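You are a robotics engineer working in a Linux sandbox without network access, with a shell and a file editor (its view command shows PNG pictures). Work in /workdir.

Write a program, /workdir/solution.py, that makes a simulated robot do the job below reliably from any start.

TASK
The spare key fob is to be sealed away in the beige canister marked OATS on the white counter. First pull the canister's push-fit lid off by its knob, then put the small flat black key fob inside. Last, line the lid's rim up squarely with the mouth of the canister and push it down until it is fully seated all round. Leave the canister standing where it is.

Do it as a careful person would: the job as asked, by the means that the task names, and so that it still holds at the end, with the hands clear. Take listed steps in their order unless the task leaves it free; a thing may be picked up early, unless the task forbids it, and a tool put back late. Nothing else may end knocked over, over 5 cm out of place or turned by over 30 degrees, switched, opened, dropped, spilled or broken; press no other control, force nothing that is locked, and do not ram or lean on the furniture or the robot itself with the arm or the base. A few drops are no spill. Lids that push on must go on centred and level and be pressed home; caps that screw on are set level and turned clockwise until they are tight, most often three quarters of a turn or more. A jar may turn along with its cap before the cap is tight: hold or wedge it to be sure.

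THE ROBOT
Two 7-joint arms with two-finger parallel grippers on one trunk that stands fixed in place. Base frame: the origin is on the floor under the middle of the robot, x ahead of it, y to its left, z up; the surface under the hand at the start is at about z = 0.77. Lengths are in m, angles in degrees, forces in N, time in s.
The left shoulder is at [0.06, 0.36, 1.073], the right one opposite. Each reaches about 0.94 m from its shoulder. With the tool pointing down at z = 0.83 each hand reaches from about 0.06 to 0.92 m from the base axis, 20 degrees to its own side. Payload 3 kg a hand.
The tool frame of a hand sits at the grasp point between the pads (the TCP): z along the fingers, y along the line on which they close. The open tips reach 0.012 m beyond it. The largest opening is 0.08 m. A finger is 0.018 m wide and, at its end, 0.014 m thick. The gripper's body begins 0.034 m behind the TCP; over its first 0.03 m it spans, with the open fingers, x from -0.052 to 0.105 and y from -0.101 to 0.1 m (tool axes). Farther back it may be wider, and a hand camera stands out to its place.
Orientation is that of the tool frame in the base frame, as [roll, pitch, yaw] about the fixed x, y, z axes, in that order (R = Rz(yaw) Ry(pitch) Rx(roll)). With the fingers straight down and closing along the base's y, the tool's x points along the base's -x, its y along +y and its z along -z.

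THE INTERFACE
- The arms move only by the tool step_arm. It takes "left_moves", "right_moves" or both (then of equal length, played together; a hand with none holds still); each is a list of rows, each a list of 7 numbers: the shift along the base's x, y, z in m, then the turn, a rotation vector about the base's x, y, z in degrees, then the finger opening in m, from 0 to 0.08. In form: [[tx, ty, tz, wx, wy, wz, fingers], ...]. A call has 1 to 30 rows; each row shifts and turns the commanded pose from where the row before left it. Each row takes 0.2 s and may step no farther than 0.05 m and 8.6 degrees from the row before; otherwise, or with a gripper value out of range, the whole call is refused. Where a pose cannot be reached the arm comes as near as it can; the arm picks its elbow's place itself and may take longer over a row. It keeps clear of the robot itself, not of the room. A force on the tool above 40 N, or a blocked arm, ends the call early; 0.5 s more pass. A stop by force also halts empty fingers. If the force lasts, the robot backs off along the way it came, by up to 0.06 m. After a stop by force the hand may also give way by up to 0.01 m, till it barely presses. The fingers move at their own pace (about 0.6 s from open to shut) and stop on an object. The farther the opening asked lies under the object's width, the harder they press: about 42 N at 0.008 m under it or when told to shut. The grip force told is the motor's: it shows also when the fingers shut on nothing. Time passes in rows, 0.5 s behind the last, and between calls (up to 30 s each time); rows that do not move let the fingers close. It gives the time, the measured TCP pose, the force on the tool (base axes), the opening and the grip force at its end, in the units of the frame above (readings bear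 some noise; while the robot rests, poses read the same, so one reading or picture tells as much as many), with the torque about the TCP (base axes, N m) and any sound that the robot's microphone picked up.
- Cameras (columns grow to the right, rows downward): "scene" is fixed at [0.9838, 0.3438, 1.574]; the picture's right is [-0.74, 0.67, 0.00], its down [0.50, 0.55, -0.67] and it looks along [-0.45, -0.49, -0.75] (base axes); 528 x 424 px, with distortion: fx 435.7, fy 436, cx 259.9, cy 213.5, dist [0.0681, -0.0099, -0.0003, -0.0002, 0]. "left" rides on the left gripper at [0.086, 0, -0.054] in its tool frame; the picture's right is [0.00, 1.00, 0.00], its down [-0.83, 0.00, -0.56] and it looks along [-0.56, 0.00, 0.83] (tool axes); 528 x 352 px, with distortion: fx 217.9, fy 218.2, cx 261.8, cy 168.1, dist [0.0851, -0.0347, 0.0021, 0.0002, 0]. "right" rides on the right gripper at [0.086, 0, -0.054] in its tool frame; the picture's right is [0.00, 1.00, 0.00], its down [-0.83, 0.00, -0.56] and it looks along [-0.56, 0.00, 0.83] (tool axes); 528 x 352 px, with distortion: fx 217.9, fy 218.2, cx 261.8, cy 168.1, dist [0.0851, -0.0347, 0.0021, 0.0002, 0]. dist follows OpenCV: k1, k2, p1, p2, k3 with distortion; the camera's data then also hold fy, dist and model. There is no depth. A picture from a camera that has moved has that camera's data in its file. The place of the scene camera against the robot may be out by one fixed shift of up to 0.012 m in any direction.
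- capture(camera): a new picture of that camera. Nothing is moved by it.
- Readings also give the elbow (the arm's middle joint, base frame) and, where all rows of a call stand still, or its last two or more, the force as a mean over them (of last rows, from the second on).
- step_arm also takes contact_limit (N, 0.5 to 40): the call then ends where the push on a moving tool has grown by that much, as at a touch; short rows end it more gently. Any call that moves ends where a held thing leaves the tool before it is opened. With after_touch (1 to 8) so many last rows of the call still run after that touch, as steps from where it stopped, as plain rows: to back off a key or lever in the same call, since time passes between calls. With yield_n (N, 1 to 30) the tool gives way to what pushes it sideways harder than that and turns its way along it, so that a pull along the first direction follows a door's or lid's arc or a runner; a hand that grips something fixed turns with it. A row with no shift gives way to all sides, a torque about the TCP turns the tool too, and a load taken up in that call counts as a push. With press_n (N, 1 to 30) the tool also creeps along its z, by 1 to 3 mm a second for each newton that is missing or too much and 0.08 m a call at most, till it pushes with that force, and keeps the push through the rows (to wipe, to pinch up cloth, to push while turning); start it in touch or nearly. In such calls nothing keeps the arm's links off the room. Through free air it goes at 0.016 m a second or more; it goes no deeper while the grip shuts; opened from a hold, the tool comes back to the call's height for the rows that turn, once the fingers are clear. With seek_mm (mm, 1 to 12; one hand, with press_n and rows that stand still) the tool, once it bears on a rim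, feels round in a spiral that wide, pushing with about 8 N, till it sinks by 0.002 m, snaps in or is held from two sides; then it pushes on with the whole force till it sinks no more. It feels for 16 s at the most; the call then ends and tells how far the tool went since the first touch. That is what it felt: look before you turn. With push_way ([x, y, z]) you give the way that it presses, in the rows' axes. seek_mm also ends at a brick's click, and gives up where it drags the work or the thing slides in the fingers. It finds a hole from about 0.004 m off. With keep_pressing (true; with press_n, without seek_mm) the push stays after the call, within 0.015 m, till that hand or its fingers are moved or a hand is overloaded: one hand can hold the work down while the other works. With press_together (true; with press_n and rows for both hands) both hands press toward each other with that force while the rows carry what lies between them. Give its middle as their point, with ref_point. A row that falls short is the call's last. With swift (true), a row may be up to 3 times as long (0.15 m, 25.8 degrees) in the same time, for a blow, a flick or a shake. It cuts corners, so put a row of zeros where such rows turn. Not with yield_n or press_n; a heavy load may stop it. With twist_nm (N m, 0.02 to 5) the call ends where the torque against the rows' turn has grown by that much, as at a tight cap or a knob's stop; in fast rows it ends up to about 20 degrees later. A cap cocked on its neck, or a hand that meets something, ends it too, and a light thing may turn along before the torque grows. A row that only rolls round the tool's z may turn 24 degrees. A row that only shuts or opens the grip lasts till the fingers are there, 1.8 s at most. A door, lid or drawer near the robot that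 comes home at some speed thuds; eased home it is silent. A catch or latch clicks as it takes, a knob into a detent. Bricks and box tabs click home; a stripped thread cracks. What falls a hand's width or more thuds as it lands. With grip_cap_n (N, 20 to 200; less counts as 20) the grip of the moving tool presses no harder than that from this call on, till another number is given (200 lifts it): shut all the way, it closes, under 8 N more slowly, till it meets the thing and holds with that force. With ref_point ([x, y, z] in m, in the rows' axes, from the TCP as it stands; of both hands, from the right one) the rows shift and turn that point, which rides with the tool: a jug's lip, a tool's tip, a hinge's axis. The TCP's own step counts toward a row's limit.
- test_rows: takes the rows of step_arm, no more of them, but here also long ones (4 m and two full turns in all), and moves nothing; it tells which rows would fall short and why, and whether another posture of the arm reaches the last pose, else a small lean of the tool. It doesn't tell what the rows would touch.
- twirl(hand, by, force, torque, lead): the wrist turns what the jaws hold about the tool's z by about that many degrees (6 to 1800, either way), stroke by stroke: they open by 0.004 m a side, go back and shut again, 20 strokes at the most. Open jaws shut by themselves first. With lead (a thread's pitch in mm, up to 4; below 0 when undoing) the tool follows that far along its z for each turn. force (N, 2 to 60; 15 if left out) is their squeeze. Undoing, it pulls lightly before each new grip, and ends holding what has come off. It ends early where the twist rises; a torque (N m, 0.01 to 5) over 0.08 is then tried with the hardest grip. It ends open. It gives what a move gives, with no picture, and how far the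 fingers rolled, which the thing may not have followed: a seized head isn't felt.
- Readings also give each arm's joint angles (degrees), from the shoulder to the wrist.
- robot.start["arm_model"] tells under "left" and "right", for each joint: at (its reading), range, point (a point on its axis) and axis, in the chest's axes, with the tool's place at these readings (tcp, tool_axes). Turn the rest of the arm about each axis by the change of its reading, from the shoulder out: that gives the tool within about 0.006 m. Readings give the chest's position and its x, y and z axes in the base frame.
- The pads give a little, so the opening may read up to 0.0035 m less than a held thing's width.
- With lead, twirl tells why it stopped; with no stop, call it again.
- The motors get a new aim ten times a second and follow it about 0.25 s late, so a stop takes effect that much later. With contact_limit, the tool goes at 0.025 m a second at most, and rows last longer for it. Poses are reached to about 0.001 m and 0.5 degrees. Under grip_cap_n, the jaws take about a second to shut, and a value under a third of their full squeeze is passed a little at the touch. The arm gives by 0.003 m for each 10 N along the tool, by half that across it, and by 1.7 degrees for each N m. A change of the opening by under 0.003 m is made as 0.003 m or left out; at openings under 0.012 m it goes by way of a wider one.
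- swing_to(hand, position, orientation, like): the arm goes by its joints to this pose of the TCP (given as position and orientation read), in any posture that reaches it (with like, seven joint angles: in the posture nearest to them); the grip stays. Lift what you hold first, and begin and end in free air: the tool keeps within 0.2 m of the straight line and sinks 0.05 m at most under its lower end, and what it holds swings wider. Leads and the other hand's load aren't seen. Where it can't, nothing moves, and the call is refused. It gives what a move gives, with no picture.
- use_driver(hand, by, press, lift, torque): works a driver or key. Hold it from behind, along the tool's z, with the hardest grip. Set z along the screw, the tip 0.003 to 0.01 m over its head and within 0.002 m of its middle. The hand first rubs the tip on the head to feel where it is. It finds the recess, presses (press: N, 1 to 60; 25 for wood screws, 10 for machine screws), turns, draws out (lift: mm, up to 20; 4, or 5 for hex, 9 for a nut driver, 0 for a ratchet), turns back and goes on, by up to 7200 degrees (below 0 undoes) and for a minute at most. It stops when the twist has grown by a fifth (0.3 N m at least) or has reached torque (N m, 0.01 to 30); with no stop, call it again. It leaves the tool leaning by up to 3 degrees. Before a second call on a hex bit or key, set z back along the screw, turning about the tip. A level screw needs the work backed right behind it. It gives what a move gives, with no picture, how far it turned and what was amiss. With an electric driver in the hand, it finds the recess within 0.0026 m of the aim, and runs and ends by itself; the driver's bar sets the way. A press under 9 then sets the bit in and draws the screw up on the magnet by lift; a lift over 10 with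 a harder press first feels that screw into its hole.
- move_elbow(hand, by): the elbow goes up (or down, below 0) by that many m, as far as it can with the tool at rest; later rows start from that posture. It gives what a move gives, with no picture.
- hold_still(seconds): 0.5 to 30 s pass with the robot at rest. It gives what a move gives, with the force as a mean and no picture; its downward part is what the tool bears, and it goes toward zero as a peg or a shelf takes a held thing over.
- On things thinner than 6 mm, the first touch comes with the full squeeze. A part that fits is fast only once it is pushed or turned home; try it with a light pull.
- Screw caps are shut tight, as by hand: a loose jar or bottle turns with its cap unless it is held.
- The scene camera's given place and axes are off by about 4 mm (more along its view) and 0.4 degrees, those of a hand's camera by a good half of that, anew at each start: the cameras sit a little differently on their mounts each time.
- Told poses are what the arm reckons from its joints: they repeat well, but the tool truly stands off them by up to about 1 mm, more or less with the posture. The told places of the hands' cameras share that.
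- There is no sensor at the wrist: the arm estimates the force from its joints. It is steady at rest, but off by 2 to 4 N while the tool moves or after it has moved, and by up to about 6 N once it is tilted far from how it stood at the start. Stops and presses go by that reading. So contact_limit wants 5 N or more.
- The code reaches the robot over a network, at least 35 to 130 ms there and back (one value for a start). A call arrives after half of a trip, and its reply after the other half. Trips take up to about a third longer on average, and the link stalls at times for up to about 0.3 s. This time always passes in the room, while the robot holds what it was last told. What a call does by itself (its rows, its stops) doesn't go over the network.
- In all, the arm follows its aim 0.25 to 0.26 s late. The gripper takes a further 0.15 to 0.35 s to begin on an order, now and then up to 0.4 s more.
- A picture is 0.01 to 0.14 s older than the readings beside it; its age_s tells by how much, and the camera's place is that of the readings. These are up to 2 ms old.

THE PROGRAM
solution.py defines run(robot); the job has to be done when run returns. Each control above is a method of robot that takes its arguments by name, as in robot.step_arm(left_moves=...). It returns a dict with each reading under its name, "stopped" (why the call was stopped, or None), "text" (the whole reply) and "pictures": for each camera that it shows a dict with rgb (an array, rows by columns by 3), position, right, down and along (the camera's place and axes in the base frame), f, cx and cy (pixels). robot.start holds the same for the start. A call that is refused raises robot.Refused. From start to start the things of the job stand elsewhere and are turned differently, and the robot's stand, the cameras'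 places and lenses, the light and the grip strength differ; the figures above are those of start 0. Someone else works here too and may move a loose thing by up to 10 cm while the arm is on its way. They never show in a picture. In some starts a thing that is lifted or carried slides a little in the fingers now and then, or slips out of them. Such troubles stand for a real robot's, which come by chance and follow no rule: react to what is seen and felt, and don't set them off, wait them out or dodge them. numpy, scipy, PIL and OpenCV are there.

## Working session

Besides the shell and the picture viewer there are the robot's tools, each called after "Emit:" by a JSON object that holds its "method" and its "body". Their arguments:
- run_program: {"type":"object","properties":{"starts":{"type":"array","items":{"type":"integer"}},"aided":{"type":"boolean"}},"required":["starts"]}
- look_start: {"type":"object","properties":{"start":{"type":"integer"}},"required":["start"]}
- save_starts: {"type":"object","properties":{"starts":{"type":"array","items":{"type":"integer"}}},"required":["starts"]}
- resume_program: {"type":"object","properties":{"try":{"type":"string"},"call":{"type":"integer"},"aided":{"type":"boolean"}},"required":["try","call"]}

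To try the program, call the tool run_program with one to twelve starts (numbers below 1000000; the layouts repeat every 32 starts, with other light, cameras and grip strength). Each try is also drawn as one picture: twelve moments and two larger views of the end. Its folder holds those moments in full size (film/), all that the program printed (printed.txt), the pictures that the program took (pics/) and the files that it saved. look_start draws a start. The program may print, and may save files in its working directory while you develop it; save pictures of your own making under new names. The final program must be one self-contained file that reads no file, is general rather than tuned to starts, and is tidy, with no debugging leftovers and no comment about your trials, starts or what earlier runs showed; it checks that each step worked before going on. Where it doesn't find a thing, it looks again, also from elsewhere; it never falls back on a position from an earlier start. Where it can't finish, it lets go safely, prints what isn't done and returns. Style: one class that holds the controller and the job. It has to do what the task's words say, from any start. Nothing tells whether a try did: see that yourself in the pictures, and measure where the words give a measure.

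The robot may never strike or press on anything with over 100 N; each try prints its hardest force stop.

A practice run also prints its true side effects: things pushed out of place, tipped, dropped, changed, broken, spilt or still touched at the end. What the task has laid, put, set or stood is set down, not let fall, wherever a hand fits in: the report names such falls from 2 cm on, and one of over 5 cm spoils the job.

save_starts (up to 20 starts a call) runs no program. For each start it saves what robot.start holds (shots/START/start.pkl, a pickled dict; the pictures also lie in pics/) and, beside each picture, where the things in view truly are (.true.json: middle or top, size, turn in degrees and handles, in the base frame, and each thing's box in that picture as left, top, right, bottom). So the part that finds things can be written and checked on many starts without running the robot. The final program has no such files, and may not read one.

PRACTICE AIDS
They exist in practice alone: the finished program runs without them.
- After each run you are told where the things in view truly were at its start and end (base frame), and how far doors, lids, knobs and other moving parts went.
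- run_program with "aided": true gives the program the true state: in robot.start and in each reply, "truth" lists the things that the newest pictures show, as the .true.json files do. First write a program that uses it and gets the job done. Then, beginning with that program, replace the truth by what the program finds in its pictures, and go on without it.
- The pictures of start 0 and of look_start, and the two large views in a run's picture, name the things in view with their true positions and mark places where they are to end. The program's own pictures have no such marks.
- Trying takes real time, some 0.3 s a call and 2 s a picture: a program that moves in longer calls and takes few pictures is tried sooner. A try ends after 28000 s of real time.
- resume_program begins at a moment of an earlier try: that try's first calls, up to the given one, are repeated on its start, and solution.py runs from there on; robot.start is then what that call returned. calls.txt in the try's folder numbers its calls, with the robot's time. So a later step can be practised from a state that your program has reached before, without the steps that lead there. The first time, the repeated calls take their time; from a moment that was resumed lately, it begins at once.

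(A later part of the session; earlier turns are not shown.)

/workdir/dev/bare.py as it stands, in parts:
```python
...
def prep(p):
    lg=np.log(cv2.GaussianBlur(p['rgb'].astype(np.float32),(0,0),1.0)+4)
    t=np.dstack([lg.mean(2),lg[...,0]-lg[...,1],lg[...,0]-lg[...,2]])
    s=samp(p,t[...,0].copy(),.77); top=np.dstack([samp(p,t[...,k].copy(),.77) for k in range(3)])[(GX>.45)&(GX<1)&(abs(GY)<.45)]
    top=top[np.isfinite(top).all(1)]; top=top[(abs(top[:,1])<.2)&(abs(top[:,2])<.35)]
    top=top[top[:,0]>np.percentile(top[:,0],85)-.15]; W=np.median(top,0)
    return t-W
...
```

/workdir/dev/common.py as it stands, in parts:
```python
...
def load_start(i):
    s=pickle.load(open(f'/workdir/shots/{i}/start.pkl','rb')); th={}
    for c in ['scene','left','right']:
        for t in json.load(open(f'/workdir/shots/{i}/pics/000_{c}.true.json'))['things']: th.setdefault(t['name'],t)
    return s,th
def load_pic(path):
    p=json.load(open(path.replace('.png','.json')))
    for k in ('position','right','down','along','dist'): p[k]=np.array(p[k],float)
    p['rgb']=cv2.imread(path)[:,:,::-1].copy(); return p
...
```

```bash
cd /workdir; ls; ls dev runs; cat dev/common.py; cat dev/prof.py; cat dev/reach.py
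```

```text
dev
pics
runs
shots
solution.py
start0
dev:
bare.py
bundle.py
c.png
col.py
common.py
crop.py
m0.png
m1.png
m2.png
m3.png
m4.png
mont.py
pad.py
pp.py
prof.py
reach.py
summ.py
summ2.py
t.png
tile.py
xbase.py

runs:
003_start0
004_start1
005_start3
006_start9
007_start13
007_start15
007_start17
007_start18
007_start4
007_start6
007_start7
007_start8
import pickle, json, glob, os, numpy as np, cv2
def load_start(i):
    s=pickle.load(open(f'/workdir/shots/{i}/start.pkl','rb')); th={}
    for c in ['scene','left','right']:
        for t in json.load(open(f'/workdir/shots/{i}/pics/000_{c}.true.json'))['things']: th.setdefault(t['name'],t)
    return s,th
def load_pic(path):
    p=json.load(open(path.replace('.png','.json')))
    for k in ('position','right','down','along','dist'): p[k]=np.array(p[k],float)
    p['rgb']=cv2.imread(path)[:,:,::-1].copy(); return p
def proj(p,P):
    M=np.array([p['right'],p['down'],p['along']]); q=(np.asarray(P)-p['position'])@M.T
    x,y=q[...,0]/q[...,2],q[...,1]/q[...,2]; k1,k2,p1,p2,k3=p['dist']; r=x*x+y*y; g=1+k1*r+k2*r*r+k3*r**3
    return np.stack([p['f']*(x*g+2*p1*x*y+p2*(r+2*x*x))+p['cx'],p['fy']*(y*g+p1*(r+2*y*y)+2*p2*x*y)+p['cy']],-1)
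from common import *
from scipy.spatial.transform import Rotation as Rot
from scipy.ndimage import map_coordinates
import re
def rings(profile,n=96):
    a=np.arange(n)*2*np.pi/n; p=np.array(profile,float)
    return np.stack([np.outer(p[:,0],np.cos(a)),np.outer(p[:,0],np.sin(a)),np.outer(p[:,1],np.ones(n))],-1)
def silh(mesh,eye):
    nx=np.roll(mesh,-1,1)
    nrm=np.cross(nx[1:]-mesh[:-1],mesh[1:]-nx[:-1]); mid=(mesh[1:]+mesh[:-1]+nx[1:]+nx[:-1])/4
    fr=np.einsum('ijk,ijk->ij',nrm,eye-mid)>0
    i,j=np.nonzero(fr[1:]!=fr[:-1]); k,l=np.nonzero(fr!=np.roll(fr,1,1))
    n=mesh.shape[1]
    A=np.r_[(i+1)*n+j,k*n+l]; B=np.r_[(i+1)*n+(j+1)%n,(k+1)*n+l]
    return A,B
def draw(p,meshes,sc=4,box=None):
    im=cv2.resize(p['rgb'][:,:,::-1],None,fx=sc,fy=sc,interpolation=cv2.INTER_CUBIC)
    for m in meshes:
        A,B=silh(m,p['position']); P=m.reshape(-1,3)
        for u in proj(p,(P[A]+P[B])/2): cv2.circle(im,tuple(np.rint((u+.5)*sc-.5).astype(int)),1,(255,0,0),-1)
    if box: im=im[box[1]*sc:box[3]*sc,box[0]*sc:box[2]*sc]
    return im
if __name__=='__main__':
    LID=[(0,0),(.056,0),(.056,.016),(.0535,.0195),(.049,.022),(.03,.0252),(0,.0268)]
    t=np.linspace(0,np.pi,9); KN=np.c_[.0105*np.sin(t),.0375-.0068*np.cos(t)]
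    CAN=[(0,0)]+[(.053,z) for z in np.linspace(0,.135,14)]+[(0,.135)]
    ims=[]
    for r,c in (('007_start8',(.704,-.082)),('007_start6',(.654,-.179))):
        fs=sorted(glob.glob(f'../runs/{r}/pics/*right.png'))
        for f in fs[2:4]:
            p=load_pic(f); o=np.array([*c,.891])
            ims.append(draw(p,[rings(LID)+o,rings(KN,32)+o,rings(CAN)+[*c,.77]],3,(130,40,400,320)))
    cv2.imwrite('t.png',np.vstack([np.hstack(ims[:2])]))
from common import *
from scipy.spatial.transform import Rotation as Rot
SH={'left':np.array([.06,.36,1.073]),'right':np.array([.06,-.36,1.073])}
unit=lambda v:v/np.linalg.norm(v,axis=-1,keepdims=True)
def ori(yaw,lean,az):
    yaw,lean,az=np.radians(np.broadcast_arrays(yaw,lean,az))
    L=Rot.from_rotvec(np.c_[np.sin(az).ravel(),-np.cos(az).ravel(),0*az.ravel()]*lean.reshape(-1,1))
    return (L*Rot.from_euler('z',yaw.ravel())).as_matrix()@np.diag([-1,1,-1.])
def arm(h,p,R,swivel=0):
    S=SH[h]; z=R[...,2]; P7=p-.207*z; a5=unit(P7-S)
    for _ in range(12):
        u=unit(a5-(a5*z).sum(-1,keepdims=True)*z); W=P7-.088*u; d=np.linalg.norm(W-S,axis=-1,keepdims=True); e=(W-S)/d
        up=unit(np.array([0,0,1.])-e[...,2:]*e); up=up*np.cos(np.radians(swivel))+np.cross(e,up)*np.sin(np.radians(swivel))
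        b=np.arccos(np.clip((d*d+.3928**2-.3266**2)/(2*d*.3928),-1,1))+np.radians(12.1)
        a5=unit(a5+e*np.cos(b)-up*np.sin(b))
    q7=np.degrees(np.arctan2((np.cross(-R[...,0],u)*z).sum(-1),(-R[...,0]*u).sum(-1)))
    if h=='right': q7=-q7
    q7=(q7+225)%360-225
    return d[...,0],q7,np.degrees(np.arccos((a5*z).sum(-1)))
if __name__=='__main__':
  s,_=load_start(0)
  for h in SH: print(arm(h,np.array(s[h+'_position']),ori(0,0,0)),s[h+'_joint angles'])
  print(arm('right',np.array([.684,-.1168,1.0794]),ori(0,0,0)),'14.4, 21.8, 8.3, 87.8, -3.4, 70.9, 23.4')
  for i in range(32):
    s,th=load_start(i); f=np.array(th['key fob']['centre']); fy=th['key fob']['yaw']; out=[]
    az=np.degrees(np.arctan2(f[1]-.36,f[0]-.06))
    for k in range(4):
      for mis in (0,10,-10,20,-20,30,-30):
        yaw=fy+90*k+mis; t=np.arange(-46,19,2.); t=t[np.argsort(abs(t))]
        R=ori(yaw,t,yaw); p=np.c_[t*0+f[0],t*0+f[1],.772+.012*np.cos(np.radians(t))+.009*abs(np.sin(np.radians(t)))]
        d,q7,q6=arm('left',p,R); ok=(d<.712)&(q7>-203)&(q7<113)
        if ok.any():
            j=ok.argmax(); out.append('%s rel%4d mis%3d t%3d q7%4d q6%3d'%('WL'[k%2],(yaw-az+225)%360-225,mis,t[j],q7[j],q6[j])); break
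    if np.hypot(f[0]-.06,f[1]-.36)>.79: print(i,'%.3f'%np.hypot(f[0]-.06,f[1]-.36),' | '.join(out))
```

```bash
cd /workdir; cat dev/bundle.py; cat dev/pad.py; cat dev/bare.py; cat dev/xbase.py; cat dev/tile.py
```

```text
from prof import *
from scipy.optimize import least_squares
CAM_T=np.array([.086,0,-.054]); 
al=np.array([-.5624,0,.8269]); CAM_M=np.array([[0,1,0],[-al[2],0,al[0]],al])
def tool(p):
    M=np.array([p['right'],p['down'],p['along']]); R=M.T@CAM_M; return p['position']-R@CAM_T,R
def adj(p,c):
    M=np.array([p['right'],p['down'],p['along']]); t,R=tool(p)
    M2=Rot.from_rotvec(c[3:]).as_matrix()@M
    return dict(p,position=p['position']+R@c[:3],right=M2[0],down=M2[1],along=M2[2])
def fingers(p,w):
    t,R=tool(p); m=np.zeros(p['rgb'].shape[:2],np.uint8)
    for s in(-1,1):
        secs=[(.012,-.001,.0155),(-.008,-.001,.0165),(-.03,.012,.03),(-.045,.012,.03)]
        for a,b in zip(secs,secs[1:]):
            P=np.array([(x,s*(w/2+y),q[0]) for q in(a,b) for y in q[1:] for x in(-.0105,.0105)])
            cv2.fillConvexPoly(m,cv2.convexHull(np.rint(proj(p,P@R.T+t)).astype(np.int32)),1)
    return cv2.dilate(m,np.ones((7,7),np.uint8))
def feat(p):
    im=cv2.GaussianBlur(p['rgb'].astype(np.float32),(0,0),.6); 
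    return np.dstack([im.mean(2)*.5,(im[...,0]-im[...,2])])
def edges(F,uv,n,L):
    s=np.arange(-L-1,L+1.01,.25); tg=n[:,::-1]*[1,-1]
    pr=0
    for k in(-1.5,0,1.5):
        q=uv[:,None]+s[None,:,None]*n[:,None]+k*tg[:,None]
        pr=pr+cv2.remap(F,q[...,0].astype(np.float32),q[...,1].astype(np.float32),cv2.INTER_CUBIC,borderMode=cv2.BORDER_REPLICATE)/3
    g=np.linalg.norm(pr[:,8:]-pr[:,:-8],axis=2); s=s[4:-4]
    j=np.clip(g.argmax(1),1,len(s)-2); r=np.arange(len(j)); a,b,c=g[r,j-1],g[r,j],g[r,j+1]
    return s[j]+.25*np.clip((a-c)/(2*(a-2*b+c)-1e-9),-1,1),b
runs=[(s,sorted(glob.glob(f'../runs/007_start{s}/pics/*right.png'))[1:7]) for s in (4,6,7,8,13,15,17,18)]
D=[]
for s,fs in runs:
    ps=[load_pic(f) for f in fs]; c=load_start(s)[1]['canister']['centre'][:2]
    for k,p in enumerate(ps): p['F']=feat(p); p['fing']=fingers(p,.05 if k<2 else .0196)
    D.append((ps,np.array(c)))
names='R h1 r2 h2 r3 h3 kr kz kh cR mR'.split()
g0=np.array([.056,.016,.0535,.0195,.049,.022,.0105,.0375,.0068,.053,.052])
def meshes(g,x,ps,k):
    R,h1,r2,h2,r3,h3,kr,kz,kh,cR,mR=g; t=np.linspace(0,np.pi,9)
    lid=rings([(0,0),(R,0),(R,h1),(r2,h2),(r3,h3),(.03,.0252),(0,.0268)]); kn=rings(np.c_[kr*np.sin(t),kz-kh*np.cos(t)],32)
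    c=np.array([x[0],x[1],.77]); can=rings([(0,0)]+[(cR,z) for z in np.linspace(0,.135,14)]+[(0,.135)])+c
    if k<3: return [lid+c+[0,0,.121],kn+c+[0,0,.121],can]
    t0,R0=tool(ps[2]); t1,R1=tool(ps[k]); T=lambda m:((m+c+[0,0,.121]-t0)@R0+x[8:11])@R1.T+t1
    out=[T(lid),T(kn)]
    if k!=4: out+=[can,rings([(0,-1e-6),(mR,0),(0,1e-6)])+c+[0,0,.135]]
    return out
g=g0.copy(); X=np.array([[*c,0,0,0,0,0,0,0,0,0] for _,c in D])
for it,L in enumerate((7,4,2.5,2,2,2)):
    obs=[]
    for r,(ps,c) in enumerate(D):
        for k,p in enumerate(ps):
            q=adj(p,X[r,2:8]); ms=meshes(g,X[r],ps,k)
            hull=lambda m:cv2.dilate(cv2.fillConvexPoly(np.zeros_like(p['fing']),cv2.convexHull(np.rint(proj(q,m.reshape(-1,3))).astype(np.int32)),1),np.ones((7,7),np.uint8))
            lm=hull(ms[0]); cm=hull(ms[2]) if len(ms)>2 else 0*lm
            for mi,m in enumerate(ms):
                A,B=silh(m,q['position']); P=m.reshape(-1,3); a,b=proj(q,P[A]),proj(q,P[B]); uv=(a+b)/2; d=b-a; ln=np.linalg.norm(d,axis=1)
                n=d[:,::-1]*[1,-1]/(ln[:,None]+1e-9); u=np.rint(uv).astype(int)
                ok=(ln>.3)&(u[:,0]>5)&(u[:,0]<522)&(u[:,1]>5)&(u[:,1]<330); u[~ok]=0
                bad=p['fing'].copy()
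                if mi>=2: bad|=lm
                if mi==0 and k<3: bad|=cm
                if mi==0: bad|=hull(ms[1])
                if mi==2 and len(ms)>3: bad|=hull(ms[3])
                ok&=bad[u[:,1],u[:,0]]==0
                if not ok.any(): continue
                off,st=edges(p['F'],uv[ok],n[ok],L); gd=(st>8)&(abs(off)<L-.3)
                obs.append((r,k,mi,A[ok][gd],B[ok][gd],(uv[ok]+off[:,None]*n[ok])[gd],n[ok][gd]))
    def res_run(g,x,r):
        out=[];cache={}
        for (rr,k,mi,A,B,t,n) in obs:
            if rr!=r: continue
            if k not in cache: cache[k]=(adj(D[r][0][k],x[2:8]),meshes(g,x,D[r][0],k))
            q,ms=cache[k]; P=ms[mi].reshape(-1,3); out.append(((proj(q,(P[A]+P[B])/2)-t)*n).sum(1))
        return np.concatenate(out)
    nx=X.shape[1]; N=len(g)+X.size; H=np.zeros((N,N)); b=np.zeros(N)
    sx=np.array([.0004,.0004,.002,.002,.002,.004,.004,.004,.0003,.0003,.0003]); rms=[]
    for r in range(len(D)):
        e=res_run(g,X[r],r); J=np.zeros((len(e),N))
        for i in range(len(g)): d=np.zeros(len(g)); d[i]=1e-5; J[:,i]=(res_run(g+d,X[r],r)-e)/1e-5
        for i in range(nx): d=np.zeros(nx); d[i]=1e-5; J[:,len(g)+r*nx+i]=(res_run(g,X[r]+d,r)-e)/1e-5
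        w=1/(1+(e/(L/4))**2)/1.0**2; H+=J.T@(J*w[:,None]); b+=J.T@(w*e); rms.append(np.median(abs(e)))
        ix=len(g)+r*nx+np.arange(nx); H[ix,ix]+=1/sx**2; b[ix]+=(X[r]-np.r_[D[r][1],np.zeros(nx-2)])/sx**2
    ix=np.arange(len(g)); H[ix,ix]+=1/.001**2; b[ix]+=(g-g0)/.001**2
    dx=-np.linalg.solve(H,b); g+=dx[:len(g)]; X+=dx[len(g):].reshape(X.shape)
    print(it,np.round(rms,2))
print(dict(zip(names,np.round(g*1000,2))))
np.set_printoptions(precision=2,suppress=True,linewidth=160)
for r in range(len(D)): print(runs[r][0],(X[r,:2]-D[r][1])*1000,X[r,2:5]*1000,np.degrees(X[r,5:8]),X[r,8:]*1000)
r=1;ims=[draw(adj(D[r][0][k],X[r,2:8]),meshes(g,X[r],D[r][0],k),3,(130,30,400,320)) for k in (3,4)]
cv2.imwrite('t.png',np.hstack(ims))
from common import *
from scipy.optimize import least_squares
al=np.array([-.5624,0,.8269]); CAM_M=np.array([[0,1,0],[-al[2],0,al[0]],al]); CAM_T=np.array([.086,0,-.054])
def wire(g):
    yo,zt,zb,xh,yo2,yo3=g; out=[]
    for s in(-1,1):
        P=np.array([(xh,.002,zt),(xh,yo,zt),(xh,yo2,zb),(-xh,yo3,zb),(-xh,.002,zb)]); P[:,1]=s*(P[:,1]+.04)
        t=np.linspace(.15,.85,7)[:,None]
        for a,b in zip(P,P[1:]): q=a+t*(b-a); out.append(np.stack([q[:-1],q[1:]],1))
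    return np.concatenate(out)
ps=[]
for i in range(32):
    s,_=load_start(i)
    for c in('left','right'):
        p=dict(s['pictures'][c],position=CAM_T,right=CAM_M[0],down=CAM_M[1],along=CAM_M[2]); p['F']=cv2.GaussianBlur(p['rgb'].astype(np.float32).mean(2),(0,0),.6); ps.append(p)
g=np.array([.009,.012,-.0085,.009,.009,.009]); X=np.zeros((64,3))
for L in(14,10,6,3,2,2):
    obs=[]
    for p,x in zip(ps,X):
        w=wire(g)-x; uv=proj(p,w); m=uv.mean(1); d=uv[:,1]-uv[:,0]; n=d[:,::-1]*[1,-1]/np.linalg.norm(d,axis=1)[:,None]
        cen=np.repeat(m.reshape(2,-1,2).mean(1),len(m)//2,0); n*=np.sign(((m-cen)*n).sum(1))[:,None]
        s=np.arange(-L-1,L+1.01,.25); q=(m[:,None]+s[None,:,None]*n[:,None]).astype(np.float32)
        pr=cv2.remap(p['F'],q[...,0],q[...,1],cv2.INTER_CUBIC); gr=(pr[:,8:]-pr[:,:-8])*(pr[:,:-8]<110); j=gr.argmax(1)
        obs.append((m+s[4:-4][j][:,None]*n,n,gr.max(1)>15))
    def res(v):
        g=v[:6]; X=v[6:].reshape(-1,3); w=wire(g).mean(1)
        return np.concatenate([((proj(p,w-x)-t)*n).sum(1)*ok for p,x,(t,n,ok) in zip(ps,X,obs)]+[X.ravel()/.002*.5,X.mean(0)/.0001,(g[3:4]-.009)/.0003])
    r=least_squares(res,np.r_[g,X.ravel()],loss='cauchy',f_scale=L/4,x_scale=.001,max_nfev=8); g=r.x[:6]; X=r.x[6:].reshape(-1,3)
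    print(L,np.round(g*1000,2),np.median(abs(r.fun)))
print(X.std(0)*1000,abs(X).max(0)*1000)
for s in (4,6,7,8,13,15,17,18): print(s,np.round(X[2*s+1]*1000,2))
from common import *
import sys
GX,GY=np.meshgrid(np.arange(.25,1.15,.005),np.arange(-.7,.6,.005),indexing='ij')
def proj2(p,P):
    M=np.array([p['right'],p['down'],p['along']]); q=(P-p['position'])@M.T
    ok=(q[...,2]>.02)&(np.hypot(q[...,0],q[...,1])<1.6*q[...,2]); uv=proj(p,P); uv[~ok]=-1e4; return uv.astype(np.float32)
def samp(p,im,z):
    uv=proj2(p,np.dstack([GX,GY,GX*0+z])); return cv2.remap(im,uv[...,0],uv[...,1],cv2.INTER_LINEAR,borderValue=np.nan if im.dtype==np.float32 else 0)
def prep(p):
    lg=np.log(cv2.GaussianBlur(p['rgb'].astype(np.float32),(0,0),1.0)+4)
    t=np.dstack([lg.mean(2),lg[...,0]-lg[...,1],lg[...,0]-lg[...,2]])
    s=samp(p,t[...,0].copy(),.77); top=np.dstack([samp(p,t[...,k].copy(),.77) for k in range(3)])[(GX>.45)&(GX<1)&(abs(GY)<.45)]
    top=top[np.isfinite(top).all(1)]; top=top[(abs(top[:,1])<.2)&(abs(top[:,2])<.35)]
    top=top[top[:,0]>np.percentile(top[:,0],85)-.15]; W=np.median(top,0)
    return t-W
def bare(p,t,c):
    l=cv2.GaussianBlur(t[...,0],(0,0),1.0); g=np.hypot(cv2.Sobel(l,-1,1,0),cv2.Sobel(l,-1,0,1))/8
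    m=((abs(t[...,1])<.05)&(abs(t[...,2])<.08)&(t[...,0]>-.3)&(g<.009)).astype(np.uint8)
    m=cv2.morphologyEx(m,cv2.MORPH_OPEN,np.ones((5,5),np.uint8))
    n,lab=cv2.connectedComponents(m,connectivity=4)
    a=np.linspace(0,6.28,60); seed=np.concatenate([np.c_[c[0]+r*np.cos(a),c[1]+r*np.sin(a),a*0+.77] for r in(.08,.1)])
    uv=np.rint(proj2(p,seed)).astype(int); uv=uv[(uv[:,0]>=0)&(uv[:,0]<528)&(uv[:,1]>=0)&(uv[:,1]<m.shape[0])]
    cnt=np.bincount(lab[uv[:,1],uv[:,0]],minlength=n); cnt[0]=0
    return (cnt>=6)[lab].astype(np.uint8)
if __name__=='__main__':
  rows=[]
  for i in map(int,sys.argv[1:]):
    s,th=load_start(i); c=th['canister']['centre']; ims=[]; Hh=np.full(GX.shape,.4)
    for cam,p in s['pictures'].items():
        t=prep(p); b=bare(p,t,c); im=p['rgb'][:,:,::-1].copy(); im[b>0]=im[b>0]*[1,.8,.3]
        ims.append(cv2.resize(im,(330,240)))
        for z in np.arange(0,.4,.02): Hh=np.where(samp(p,b,.77+z)>0,np.minimum(Hh,z),Hh)
    ims.append(cv2.resize(cv2.applyColorMap((Hh/.4*255).astype(np.uint8),cv2.COLORMAP_VIRIDIS),(346,240)))
    rows.append(np.hstack(ims))
  cv2.imwrite('t.png',np.vstack(rows))
import numpy as np, cv2
from scipy.spatial.transform import Rotation as Rot
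class X:
    def __init__(s,robot):
        s.r=robot; s.last=robot.start; s.w={'left':.08,'right':.08}
        s.cmd={h:(np.array(s.last[h+'_position']),Rot.from_euler('xyz',s.last[h+'_orientation'],degrees=True)) for h in ('left','right')}
    def show(s,h,tag=''):
        l=s.last
        print(tag,l['time_s'],l[h+'_position'],l[h+'_orientation'],'F',l[h+'_wrist_force'],'T',l[h+'_wrist_torque'],l[h+'_width'],l[h+'_grip_force'],l['stopped'],[a for a in l['text'].splitlines() if a.startswith('heard')])
        for t in l.get('truth',[]) if isinstance(l.get('truth',[]),list) else []:
            if t['name'] in('lid','canister','key fob'): print('     ',t['name'],t['centre'],t['tilt'])
    def go(s,h,p=None,R=None,w=None,step=.04,**k):
        p0,R0=s.cmd[h]
        p=p0 if p is None else np.array(p,float); R=R0 if R is None else R
        if w is not None: s.w[h]=w
        rv=(R*R0.inv()).as_rotvec(degrees=True)
        n=int(max(1,np.ceil(np.linalg.norm(p-p0)/step),np.ceil(np.linalg.norm(rv)/8)))
        row=[*map(float,(p-p0)/n),*map(float,rv/n),s.w[h]]
        while n>0:
            s.last=s.r.step_arm(**{h+'_moves':[row]*min(n,30)},**k); n-=30
        s.cmd[h]=(p,R)
        if s.last['stopped']:
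            s.cmd[h]=(np.array(s.last[h+'_position']),Rot.from_euler('xyz',s.last[h+'_orientation'],degrees=True))
        s.show(h)
import sys, numpy as np, cv2
out=sys.argv[1]; cols=int(sys.argv[2]); sc=float(sys.argv[3]); fs=sys.argv[4:]
ims=[]
for f in fs:
    im=cv2.imread(f); im=cv2.resize(im,None,fx=sc,fy=sc,interpolation=cv2.INTER_CUBIC)
    cv2.putText(im,f.replace('runs/','').replace('pics/','')[-32:],(4,14),0,0.45,(0,0,255),1); ims.append(im)
H=max(i.shape[0] for i in ims);W=max(i.shape[1] for i in ims)
ims=[cv2.copyMakeBorder(i,0,H-i.shape[0],0,W-i.shape[1],cv2.BORDER_CONSTANT) for i in ims]
while len(ims)%cols: ims.append(np.zeros_like(ims[0]))
cv2.imwrite(out,np.vstack([np.hstack(ims[i:i+cols]) for i in range(0,len(ims),cols)]))
```

```bash
cd /workdir; cat solution.py; ls runs/007_start4 runs/007_start4/pics; cat runs/007_start4/calls.txt; ls shots/0 shots/0/pics; cat shots/0/pics/000_left.true.json
```

```text
import numpy as np, cv2
from scipy.spatial.transform import Rotation as Rot
class X:
    def __init__(s,robot):
        s.r=robot; s.last=robot.start; s.w={'left':.08,'right':.08}
        s.cmd={h:(np.array(s.last[h+'_position']),Rot.from_euler('xyz',s.last[h+'_orientation'],degrees=True)) for h in ('left','right')}
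    def show(s,h,tag=''):
        l=s.last
        print(tag,l['time_s'],l[h+'_position'],l[h+'_orientation'],'F',l[h+'_wrist_force'],'T',l[h+'_wrist_torque'],l[h+'_width'],l[h+'_grip_force'],l['stopped'],[a for a in l['text'].splitlines() if a.startswith('heard')])
        for t in l.get('truth',[]) if isinstance(l.get('truth',[]),list) else []:
            if t['name'] in('lid','canister','key fob'): print('     ',t['name'],t['centre'],t['tilt'])
    def go(s,h,p=None,R=None,w=None,step=.04,**k):
        p0,R0=s.cmd[h]
        p=p0 if p is None else np.array(p,float); R=R0 if R is None else R
        if w is not None: s.w[h]=w
        rv=(R*R0.inv()).as_rotvec(degrees=True)
        n=int(max(1,np.ceil(np.linalg.norm(p-p0)/step),np.ceil(np.linalg.norm(rv)/8)))
        row=[*map(float,(p-p0)/n),*map(float,rv/n),s.w[h]]
        while n>0:
            s.last=s.r.step_arm(**{h+'_moves':[row]*min(n,30)},**k); n-=30
        s.cmd[h]=(p,R)
        if s.last['stopped']:
            s.cmd[h]=(np.array(s.last[h+'_position']),Rot.from_euler('xyz',s.last[h+'_orientation'],degrees=True))
        s.show(h)

def ori(yaw,tilt=0): return Rot.from_euler('z',yaw,degrees=True)*Rot.from_euler('y',-tilt,degrees=True)*Rot.from_euler('xyz',[180,0,180],degrees=True)
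def run(robot):
    x=X(robot)
    tr=lambda: {t['name']:t for t in x.last['truth']}
    k=np.array(tr()['lid']['handles'][0])
    x.go('left',[.5,.35,1.2])
    x.go('right',k+[0,0,.15],w=.05); robot.capture(camera='right')
    x.go('right',k+[0,0,.03],w=.05)
    k=np.array(tr()['lid']['handles'][0])
    x.go('right',k+[0,0,.03],w=.05); robot.capture(camera='right')
    x.go('right',k+[0,0,.003],step=.02)
    x.go('right',w=0.0); robot.capture(camera='right')
    g=x.cmd['right'][0].copy()
    x.go('right',g+[0,0,.003],step=.002)
    x.go('right',g+[0,0,.008],step=.002)
    x.go('right',g+[0,0,.035],step=.005); robot.capture(camera='right')
    d=np.array([-.04,-.2,0])
    for a in (.25,.5,.75,1): x.go('right',g+[0,0,.035]+a*d,step=.02)
    robot.capture(camera='right')
    for a in (.75,.5,.25,0): x.go('right',g+[0,0,.035]+a*d,step=.02)
    robot.capture(camera='right')
    x.go('right',g+[0,0,.018],step=.01)
    x.go('right',g+[0,0,-.003],step=.002,contact_limit=6)
    x.go('right',g+[0,0,-.003],step=.002)
    x.go('right',g+[0,0,-.006],step=.002)
    x.go('right',g+[0,0,0],step=.002)
    x.go('right',w=.05)
    x.go('right',g+[0,0,.05],step=.02); robot.capture(camera='right')
runs/007_start4:
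calls.txt
film
film.png
pics
printed.txt
solution.py

runs/007_start4/pics:
000_left.json
000_left.png
000_right.json
000_right.png
000_scene.json
000_scene.png
003_right.json
003_right.png
007_right.json
007_right.png
010_right.json
010_right.png
015_right.json
015_right.png
021_right.json
021_right.png
027_right.json
027_right.png
036_right.json
036_right.png
1 1.8 s step_arm
2 3.5 s step_arm
3 3.6 s capture
4 4.7 s step_arm
5 5.5 s step_arm
6 5.5 s capture
7 6.5 s step_arm
8 8.3 s step_arm
9 8.4 s capture
10 9.4 s step_arm
11 10.5 s step_arm
12 12.3 s step_arm
13 12.3 s capture
14 13.5 s step_arm
15 14.7 s step_arm
16 15.8 s step_arm
17 17.0 s step_arm
18 17.0 s capture
19 18.2 s step_arm
20 19.4 s step_arm
21 20.5 s step_arm
22 21.7 s step_arm
23 21.7 s capture
24 22.7 s step_arm
25 25.7 s step_arm
26 26.8 s step_arm
27 27.8 s step_arm
28 29.1 s step_arm
29 30.3 s step_arm
30 31.5 s step_arm
31 31.5 s capture
shots/0:
pics
start.pkl

shots/0/pics:
000_left.json
000_left.png
000_left.true.json
000_right.json
000_right.png
000_right.true.json
000_scene.json
000_scene.png
000_scene.true.json
{"time_s": 0.0, "things": [{"name": "canister", "centre": [0.684, -0.117, 0.837], "size": [0.106, 0.106, 0.135], "yaw": 92.0, "tilt": 0, "foot_top_z": [0.77, 0.905], "box": [-18, 82, 94, 164]}, {"name": "key fob", "centre": [0.807, 0.054, 0.776], "size": [0.06, 0.035, 0.012], "yaw": 108.0, "tilt": 0, "foot_top_z": [0.77, 0.782], "box": [155, 157, 187, 177]}, {"name": "lid", "centre": [0.684, -0.117, 0.913], "size": [0.112, 0.112, 0.044], "yaw": 92.0, "tilt": 0, "foot_top_z": [0.891, 0.935], "handles": [[0.684, -0.117, 0.93]], "box": [-18, 104, 44, 178]}, {"name": "plant stake", "centre": [0.544, -0.361, 0.772], "size": [0.2, 0.004, 0.004], "yaw": -132.0, "tilt": 0, "foot_top_z": [0.77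, 0.774]}, {"name": "power bank", "centre": [0.643, -0.453, 0.778], "size": [0.068, 0.14, 0.016], "yaw": -133.0, "tilt": 0, "foot_top_z": [0.77, 0.786]}, {"name": "paper towel roll", "centre": [0.933, -0.311, 0.918], "size": [0.124, 0.124, 0.28], "yaw": -135.0, "tilt": 0, "foot_top_z": [0.778, 1.058], "box": [-18, 191, 59, 301]}]}
```

```bash
cd /workdir; python dev/tile.py dev/t.png 3 0.8 shots/0/pics/000_{scene,left,right}.png shots/19/pics/000_{scene,left,right}.png shots/26/pics/000_{scene,left,right}.png; cd dev; python - <<'E'
from common import *
for i in range(32):
    s,th=load_start(i); c=np.array(th['canister']['centre'][:2]); f=np.array(th['key fob']['centre'][:2])
    o=' '.join('%s(%.2f,%.2f)'%(k[:5],*th[k]['centre'][:2]) for k in th if k not in('canister','key fob','lid'))
    print(i,c,f,int(th['key fob']['yaw']),'dL %.2f dR %.2f | cL %.2f cR %.2f'%(np.hypot(*(f-[.06,.36])),np.hypot(*(f-[.06,-.36])),np.hypot(*(c-[.06,.36])),np.hypot(*(c-[.06,-.36]))),o, np.round(s['left_position'],2),np.round(s['right_position'],2))
E
```

```text
0 [ 0.684 -0.117] [0.807 0.054] 108 dL 0.81 dR 0.85 | cL 0.79 cR 0.67 plant(0.54,-0.36) power(0.64,-0.45) paper(0.93,-0.31) [0.62 0.26 1.12] [ 0.57 -0.35  1.17]
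1 [ 0.581 -0.134] [0.657 0.025] 152 dL 0.68 dR 0.71 | cL 0.72 cR 0.57 power(0.57,-0.38) plant(0.47,-0.29) paper(0.86,-0.24) [0.6  0.14 1.13] [ 0.53 -0.33  1.21]
2 [ 0.746 -0.002] [0.802 0.118] -45 dL 0.78 dR 0.88 | cL 0.78 cR 0.77  [0.58 0.34 1.21] [ 0.59 -0.19  1.22]
3 [ 0.595 -0.124] [0.672 0.045] 32 dL 0.69 dR 0.73 | cL 0.72 cR 0.58 paper(0.86,-0.24) power(0.57,-0.38) plant(0.47,-0.29) [0.54 0.09 1.19] [ 0.55 -0.3   1.21]
4 [ 0.651 -0.197] [0.743 0.025] -13 dL 0.76 dR 0.78 | cL 0.81 cR 0.61 power(0.61,-0.42) plant(0.51,-0.33) paper(0.90,-0.28) [0.5  0.12 1.19] [ 0.57 -0.35  1.2 ]
5 [ 0.546 -0.181] [0.697 0.01 ] -111 dL 0.73 dR 0.74 | cL 0.73 cR 0.52 plant(0.51,-0.33) power(0.61,-0.42) [0.59 0.08 1.2 ] [ 0.47 -0.29  1.17]
6 [ 0.654 -0.179] [0.758 0.058] 84 dL 0.76 dR 0.81 | cL 0.80 cR 0.62 plant(0.54,-0.29) power(0.64,-0.38) [0.54 0.13 1.2 ] [ 0.51 -0.38  1.2 ]
7 [ 0.656 -0.134] [0.813 0.048] 162 dL 0.82 dR 0.86 | cL 0.77 cR 0.64 plant(0.51,-0.25) power(0.61,-0.35) [0.53 0.19 1.15] [ 0.49 -0.22  1.18]
8 [ 0.704 -0.082] [0.86 0.16] -70 dL 0.82 dR 0.95 | cL 0.78 cR 0.70 plant(0.55,-0.29) paper(0.93,-0.24) power(0.64,-0.38) [0.53 0.25 1.22] [ 0.59 -0.21  1.18]
9 [ 0.664 -0.121] [0.737 0.024] 155 dL 0.76 dR 0.78 | cL 0.77 cR 0.65 plant(0.54,-0.29) power(0.64,-0.38) paper(0.93,-0.24) [0.56 0.13 1.19] [ 0.56 -0.31  1.15]
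10 [ 0.717 -0.092] [0.711 0.052] -3 dL 0.72 dR 0.77 | cL 0.80 cR 0.71 paper(0.86,-0.24) power(0.57,-0.38) plant(0.47,-0.29) [0.49 0.21 1.15] [ 0.57 -0.33  1.2 ]
11 [ 0.767 -0.188] [ 0.724 -0.059] -90 dL 0.79 dR 0.73 | cL 0.89 cR 0.73 plant(0.54,-0.36) power(0.64,-0.45) paper(0.93,-0.31) [0.57 0.16 1.16] [ 0.54 -0.36  1.12]
12 [ 0.726 -0.165] [ 0.791 -0.006] 45 dL 0.82 dR 0.81 | cL 0.85 cR 0.69 power(0.61,-0.42) plant(0.51,-0.33) paper(0.90,-0.28) paper(0.90,-0.28) trash(0.74,-0.60) pack (0.74,-0.60) [0.56 0.19 1.2 ] [ 0.59 -0.34  1.14]
13 [ 0.67  -0.157] [ 0.785 -0.017] 158 dL 0.82 dR 0.80 | cL 0.80 cR 0.64 plant(0.51,-0.33) [0.51 0.12 1.14] [ 0.41 -0.32  1.2 ]
14 [ 0.795 -0.107] [0.875 0.124] 135 dL 0.85 dR 0.95 | cL 0.87 cR 0.78 plant(0.58,-0.33) [0.56 0.21 1.13] [ 0.53 -0.26  1.2 ]
15 [ 0.645 -0.158] [0.8   0.039] 120 dL 0.81 dR 0.84 | cL 0.78 cR 0.62 plant(0.54,-0.36) [0.59 0.18 1.18] [ 0.59 -0.31  1.22]
16 [ 0.737 -0.127] [ 0.824 -0.012] 84 dL 0.85 dR 0.84 | cL 0.83 cR 0.72 plant(0.55,-0.36) power(0.64,-0.45) paper(0.93,-0.31) paper(0.93,-0.31) [0.54 0.15 1.14] [ 0.6  -0.33  1.14]
17 [ 0.63  -0.053] [0.795 0.17 ] 36 dL 0.76 dR 0.91 | cL 0.70 cR 0.65 paper(0.86,-0.24) paper(0.86,-0.24) [0.61 0.22 1.12] [ 0.66 -0.23  1.22]
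18 [ 0.703 -0.083] [0.899 0.22 ] 57 dL 0.85 dR 1.02 | cL 0.78 cR 0.70  [0.64 0.28 1.2 ] [ 0.52 -0.18  1.22]
19 [ 0.791 -0.097] [0.878 0.048] -147 dL 0.88 dR 0.91 | cL 0.86 cR 0.78 plant(0.54,-0.36) power(0.64,-0.45) paper(0.93,-0.31) [0.58 0.17 1.22] [ 0.58 -0.3   1.19]
20 [ 0.781 -0.105] [0.875 0.079] -100 dL 0.86 dR 0.93 | cL 0.86 cR 0.76 power(0.64,-0.38) plant(0.54,-0.29) trash(0.77,-0.56) paper(0.93,-0.24) pack (0.77,-0.56) [0.5  0.2  1.16] [ 0.57 -0.34  1.16]
21 [ 0.769 -0.069] [0.901 0.123] -161 dL 0.87 dR 0.97 | cL 0.83 cR 0.77 plant(0.58,-0.26) [0.53 0.24 1.16] [ 0.54 -0.27  1.2 ]
22 [ 0.679 -0.121] [ 0.749 -0.018] -144 dL 0.79 dR 0.77 | cL 0.78 cR 0.66 plant(0.51,-0.33) power(0.61,-0.42) [0.52 0.16 1.12] [ 0.52 -0.27  1.17]
23 [ 0.792 -0.089] [0.771 0.083] -114 dL 0.76 dR 0.84 | cL 0.86 cR 0.78  [0.56 0.21 1.19] [ 0.58 -0.27  1.22]
24 [ 0.753 -0.169] [0.845 0.012] 45 dL 0.86 dR 0.87 | cL 0.87 cR 0.72 plant(0.51,-0.33) power(0.61,-0.42) [0.63 0.16 1.17] [ 0.51 -0.39  1.19]
25 [ 0.699 -0.024] [0.82  0.185] -75 dL 0.78 dR 0.94 | cL 0.75 cR 0.72 plant(0.51,-0.25) power(0.61,-0.35) paper(0.90,-0.20) [0.59 0.29 1.22] [ 0.51 -0.21  1.14]
26 [ 0.82  -0.003] [0.762 0.108] -16 dL 0.75 dR 0.84 | cL 0.84 cR 0.84 plant(0.55,-0.22) [0.47 0.27 1.2 ] [ 0.58 -0.18  1.21]
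27 [ 0.759 -0.133] [0.905 0.135] 28 dL 0.87 dR 0.98 | cL 0.86 cR 0.73  [0.55 0.24 1.19] [ 0.47 -0.25  1.22]
28 [ 0.61  -0.084] [0.798 0.179] 165 dL 0.76 dR 0.91 | cL 0.71 cR 0.62 power(0.61,-0.35) plant(0.51,-0.26) [0.5  0.14 1.17] [ 0.55 -0.3   1.19]
29 [ 0.689 -0.01 ] [0.776 0.165] 160 dL 0.74 dR 0.89 | cL 0.73 cR 0.72 paper(0.90,-0.20) [0.58 0.24 1.12] [ 0.58 -0.15  1.22]
30 [ 0.675 -0.178] [0.829 0.13 ] 168 dL 0.80 dR 0.91 | cL 0.82 cR 0.64 plant(0.55,-0.29) power(0.64,-0.38) [0.5  0.18 1.19] [ 0.46 -0.27  1.18]
31 [ 0.646 -0.213] [ 0.676 -0.004] -77 dL 0.72 dR 0.71 | cL 0.82 cR 0.60 plant(0.51,-0.33) [0.63 0.14 1.2 ] [ 0.46 -0.37  1.2 ]
```

View /workdir/dev/t.png

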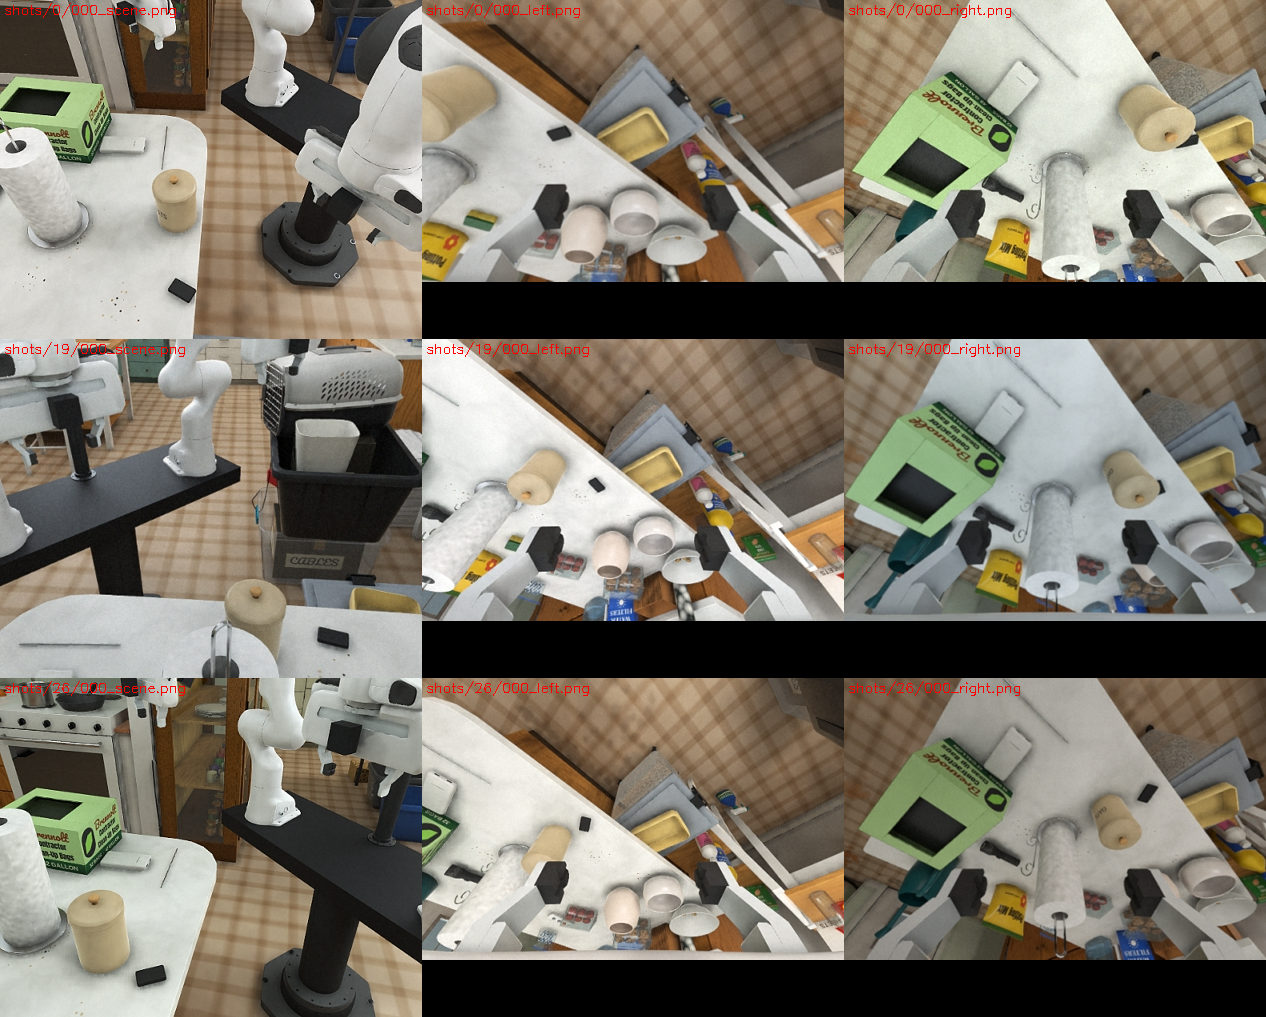

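```bash
cd /workdir/dev; python bare.py 10 19 26 31; python - <<'E'
from bare import *
for r in ('007_start4','007_start13','007_start18','004_start1','005_start3'):
  for cam in ('right','left','scene'):
    o=[]
    for f in sorted(glob.glob(f'../runs/{r}/pics/*{cam}.png')):
        p=load_pic(f); t=prep(p); lg=np.log(cv2.GaussianBlur(p['rgb'].astype(np.float32),(0,0),1.0)+4)
        W=np.dstack([lg.mean(2),lg[...,0]-lg[...,1],lg[...,0]-lg[...,2]])[0,0]-t[0,0]
        o.append('%.2f/%.2f/%.2f'%tuple(W))
    if len(o)>1: print(r,cam,' '.join(o))
E
```

```text
007_start4 right 5.50/0.01/0.08 5.39/0.02/0.09 5.39/0.02/0.09 5.44/0.02/0.09 5.45/0.02/0.09 5.47/0.02/0.09 5.45/0.02/0.09 5.39/0.02/0.09
007_start13 right 5.35/-0.00/0.02 5.29/-0.00/0.02 5.28/0.00/0.02 5.30/0.00/0.02 5.27/0.00/0.02 5.27/0.00/0.02 5.29/0.00/0.02 5.31/-0.00/0.02
007_start18 right 5.42/0.00/0.02 5.36/0.00/0.02 5.40/0.00/0.02 5.31/0.00/0.02 5.23/0.00/0.02 5.30/0.00/0.02 5.36/-0.00/0.02 5.28/0.00/0.02
004_start1 right 5.28/0.02/0.04 5.46/0.02/0.04 5.33/0.02/0.04 5.31/0.02/0.04 5.37/0.02/0.04
004_start1 left 5.33/0.03/0.06 5.28/0.03/0.07 5.41/0.03/0.07 5.26/0.03/0.07 5.18/0.04/0.08 5.30/0.04/0.08 5.38/0.03/0.07 5.37/0.03/0.07 5.28/0.03/0.07 5.32/0.03/0.07 5.32/0.03/0.07
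004_start1 scene 5.27/-0.00/0.01 5.27/-0.00/0.01 5.25/-0.00/0.01
005_start3 right 5.44/-0.00/0.00 5.42/-0.00/0.00 5.43/-0.00/0.00
005_start3 left 5.52/0.04/0.07 5.34/0.05/0.08 5.34/0.05/0.08 5.42/0.05/0.08 5.42/0.05/0.08 5.44/0.05/0.08 5.50/0.05/0.07
```

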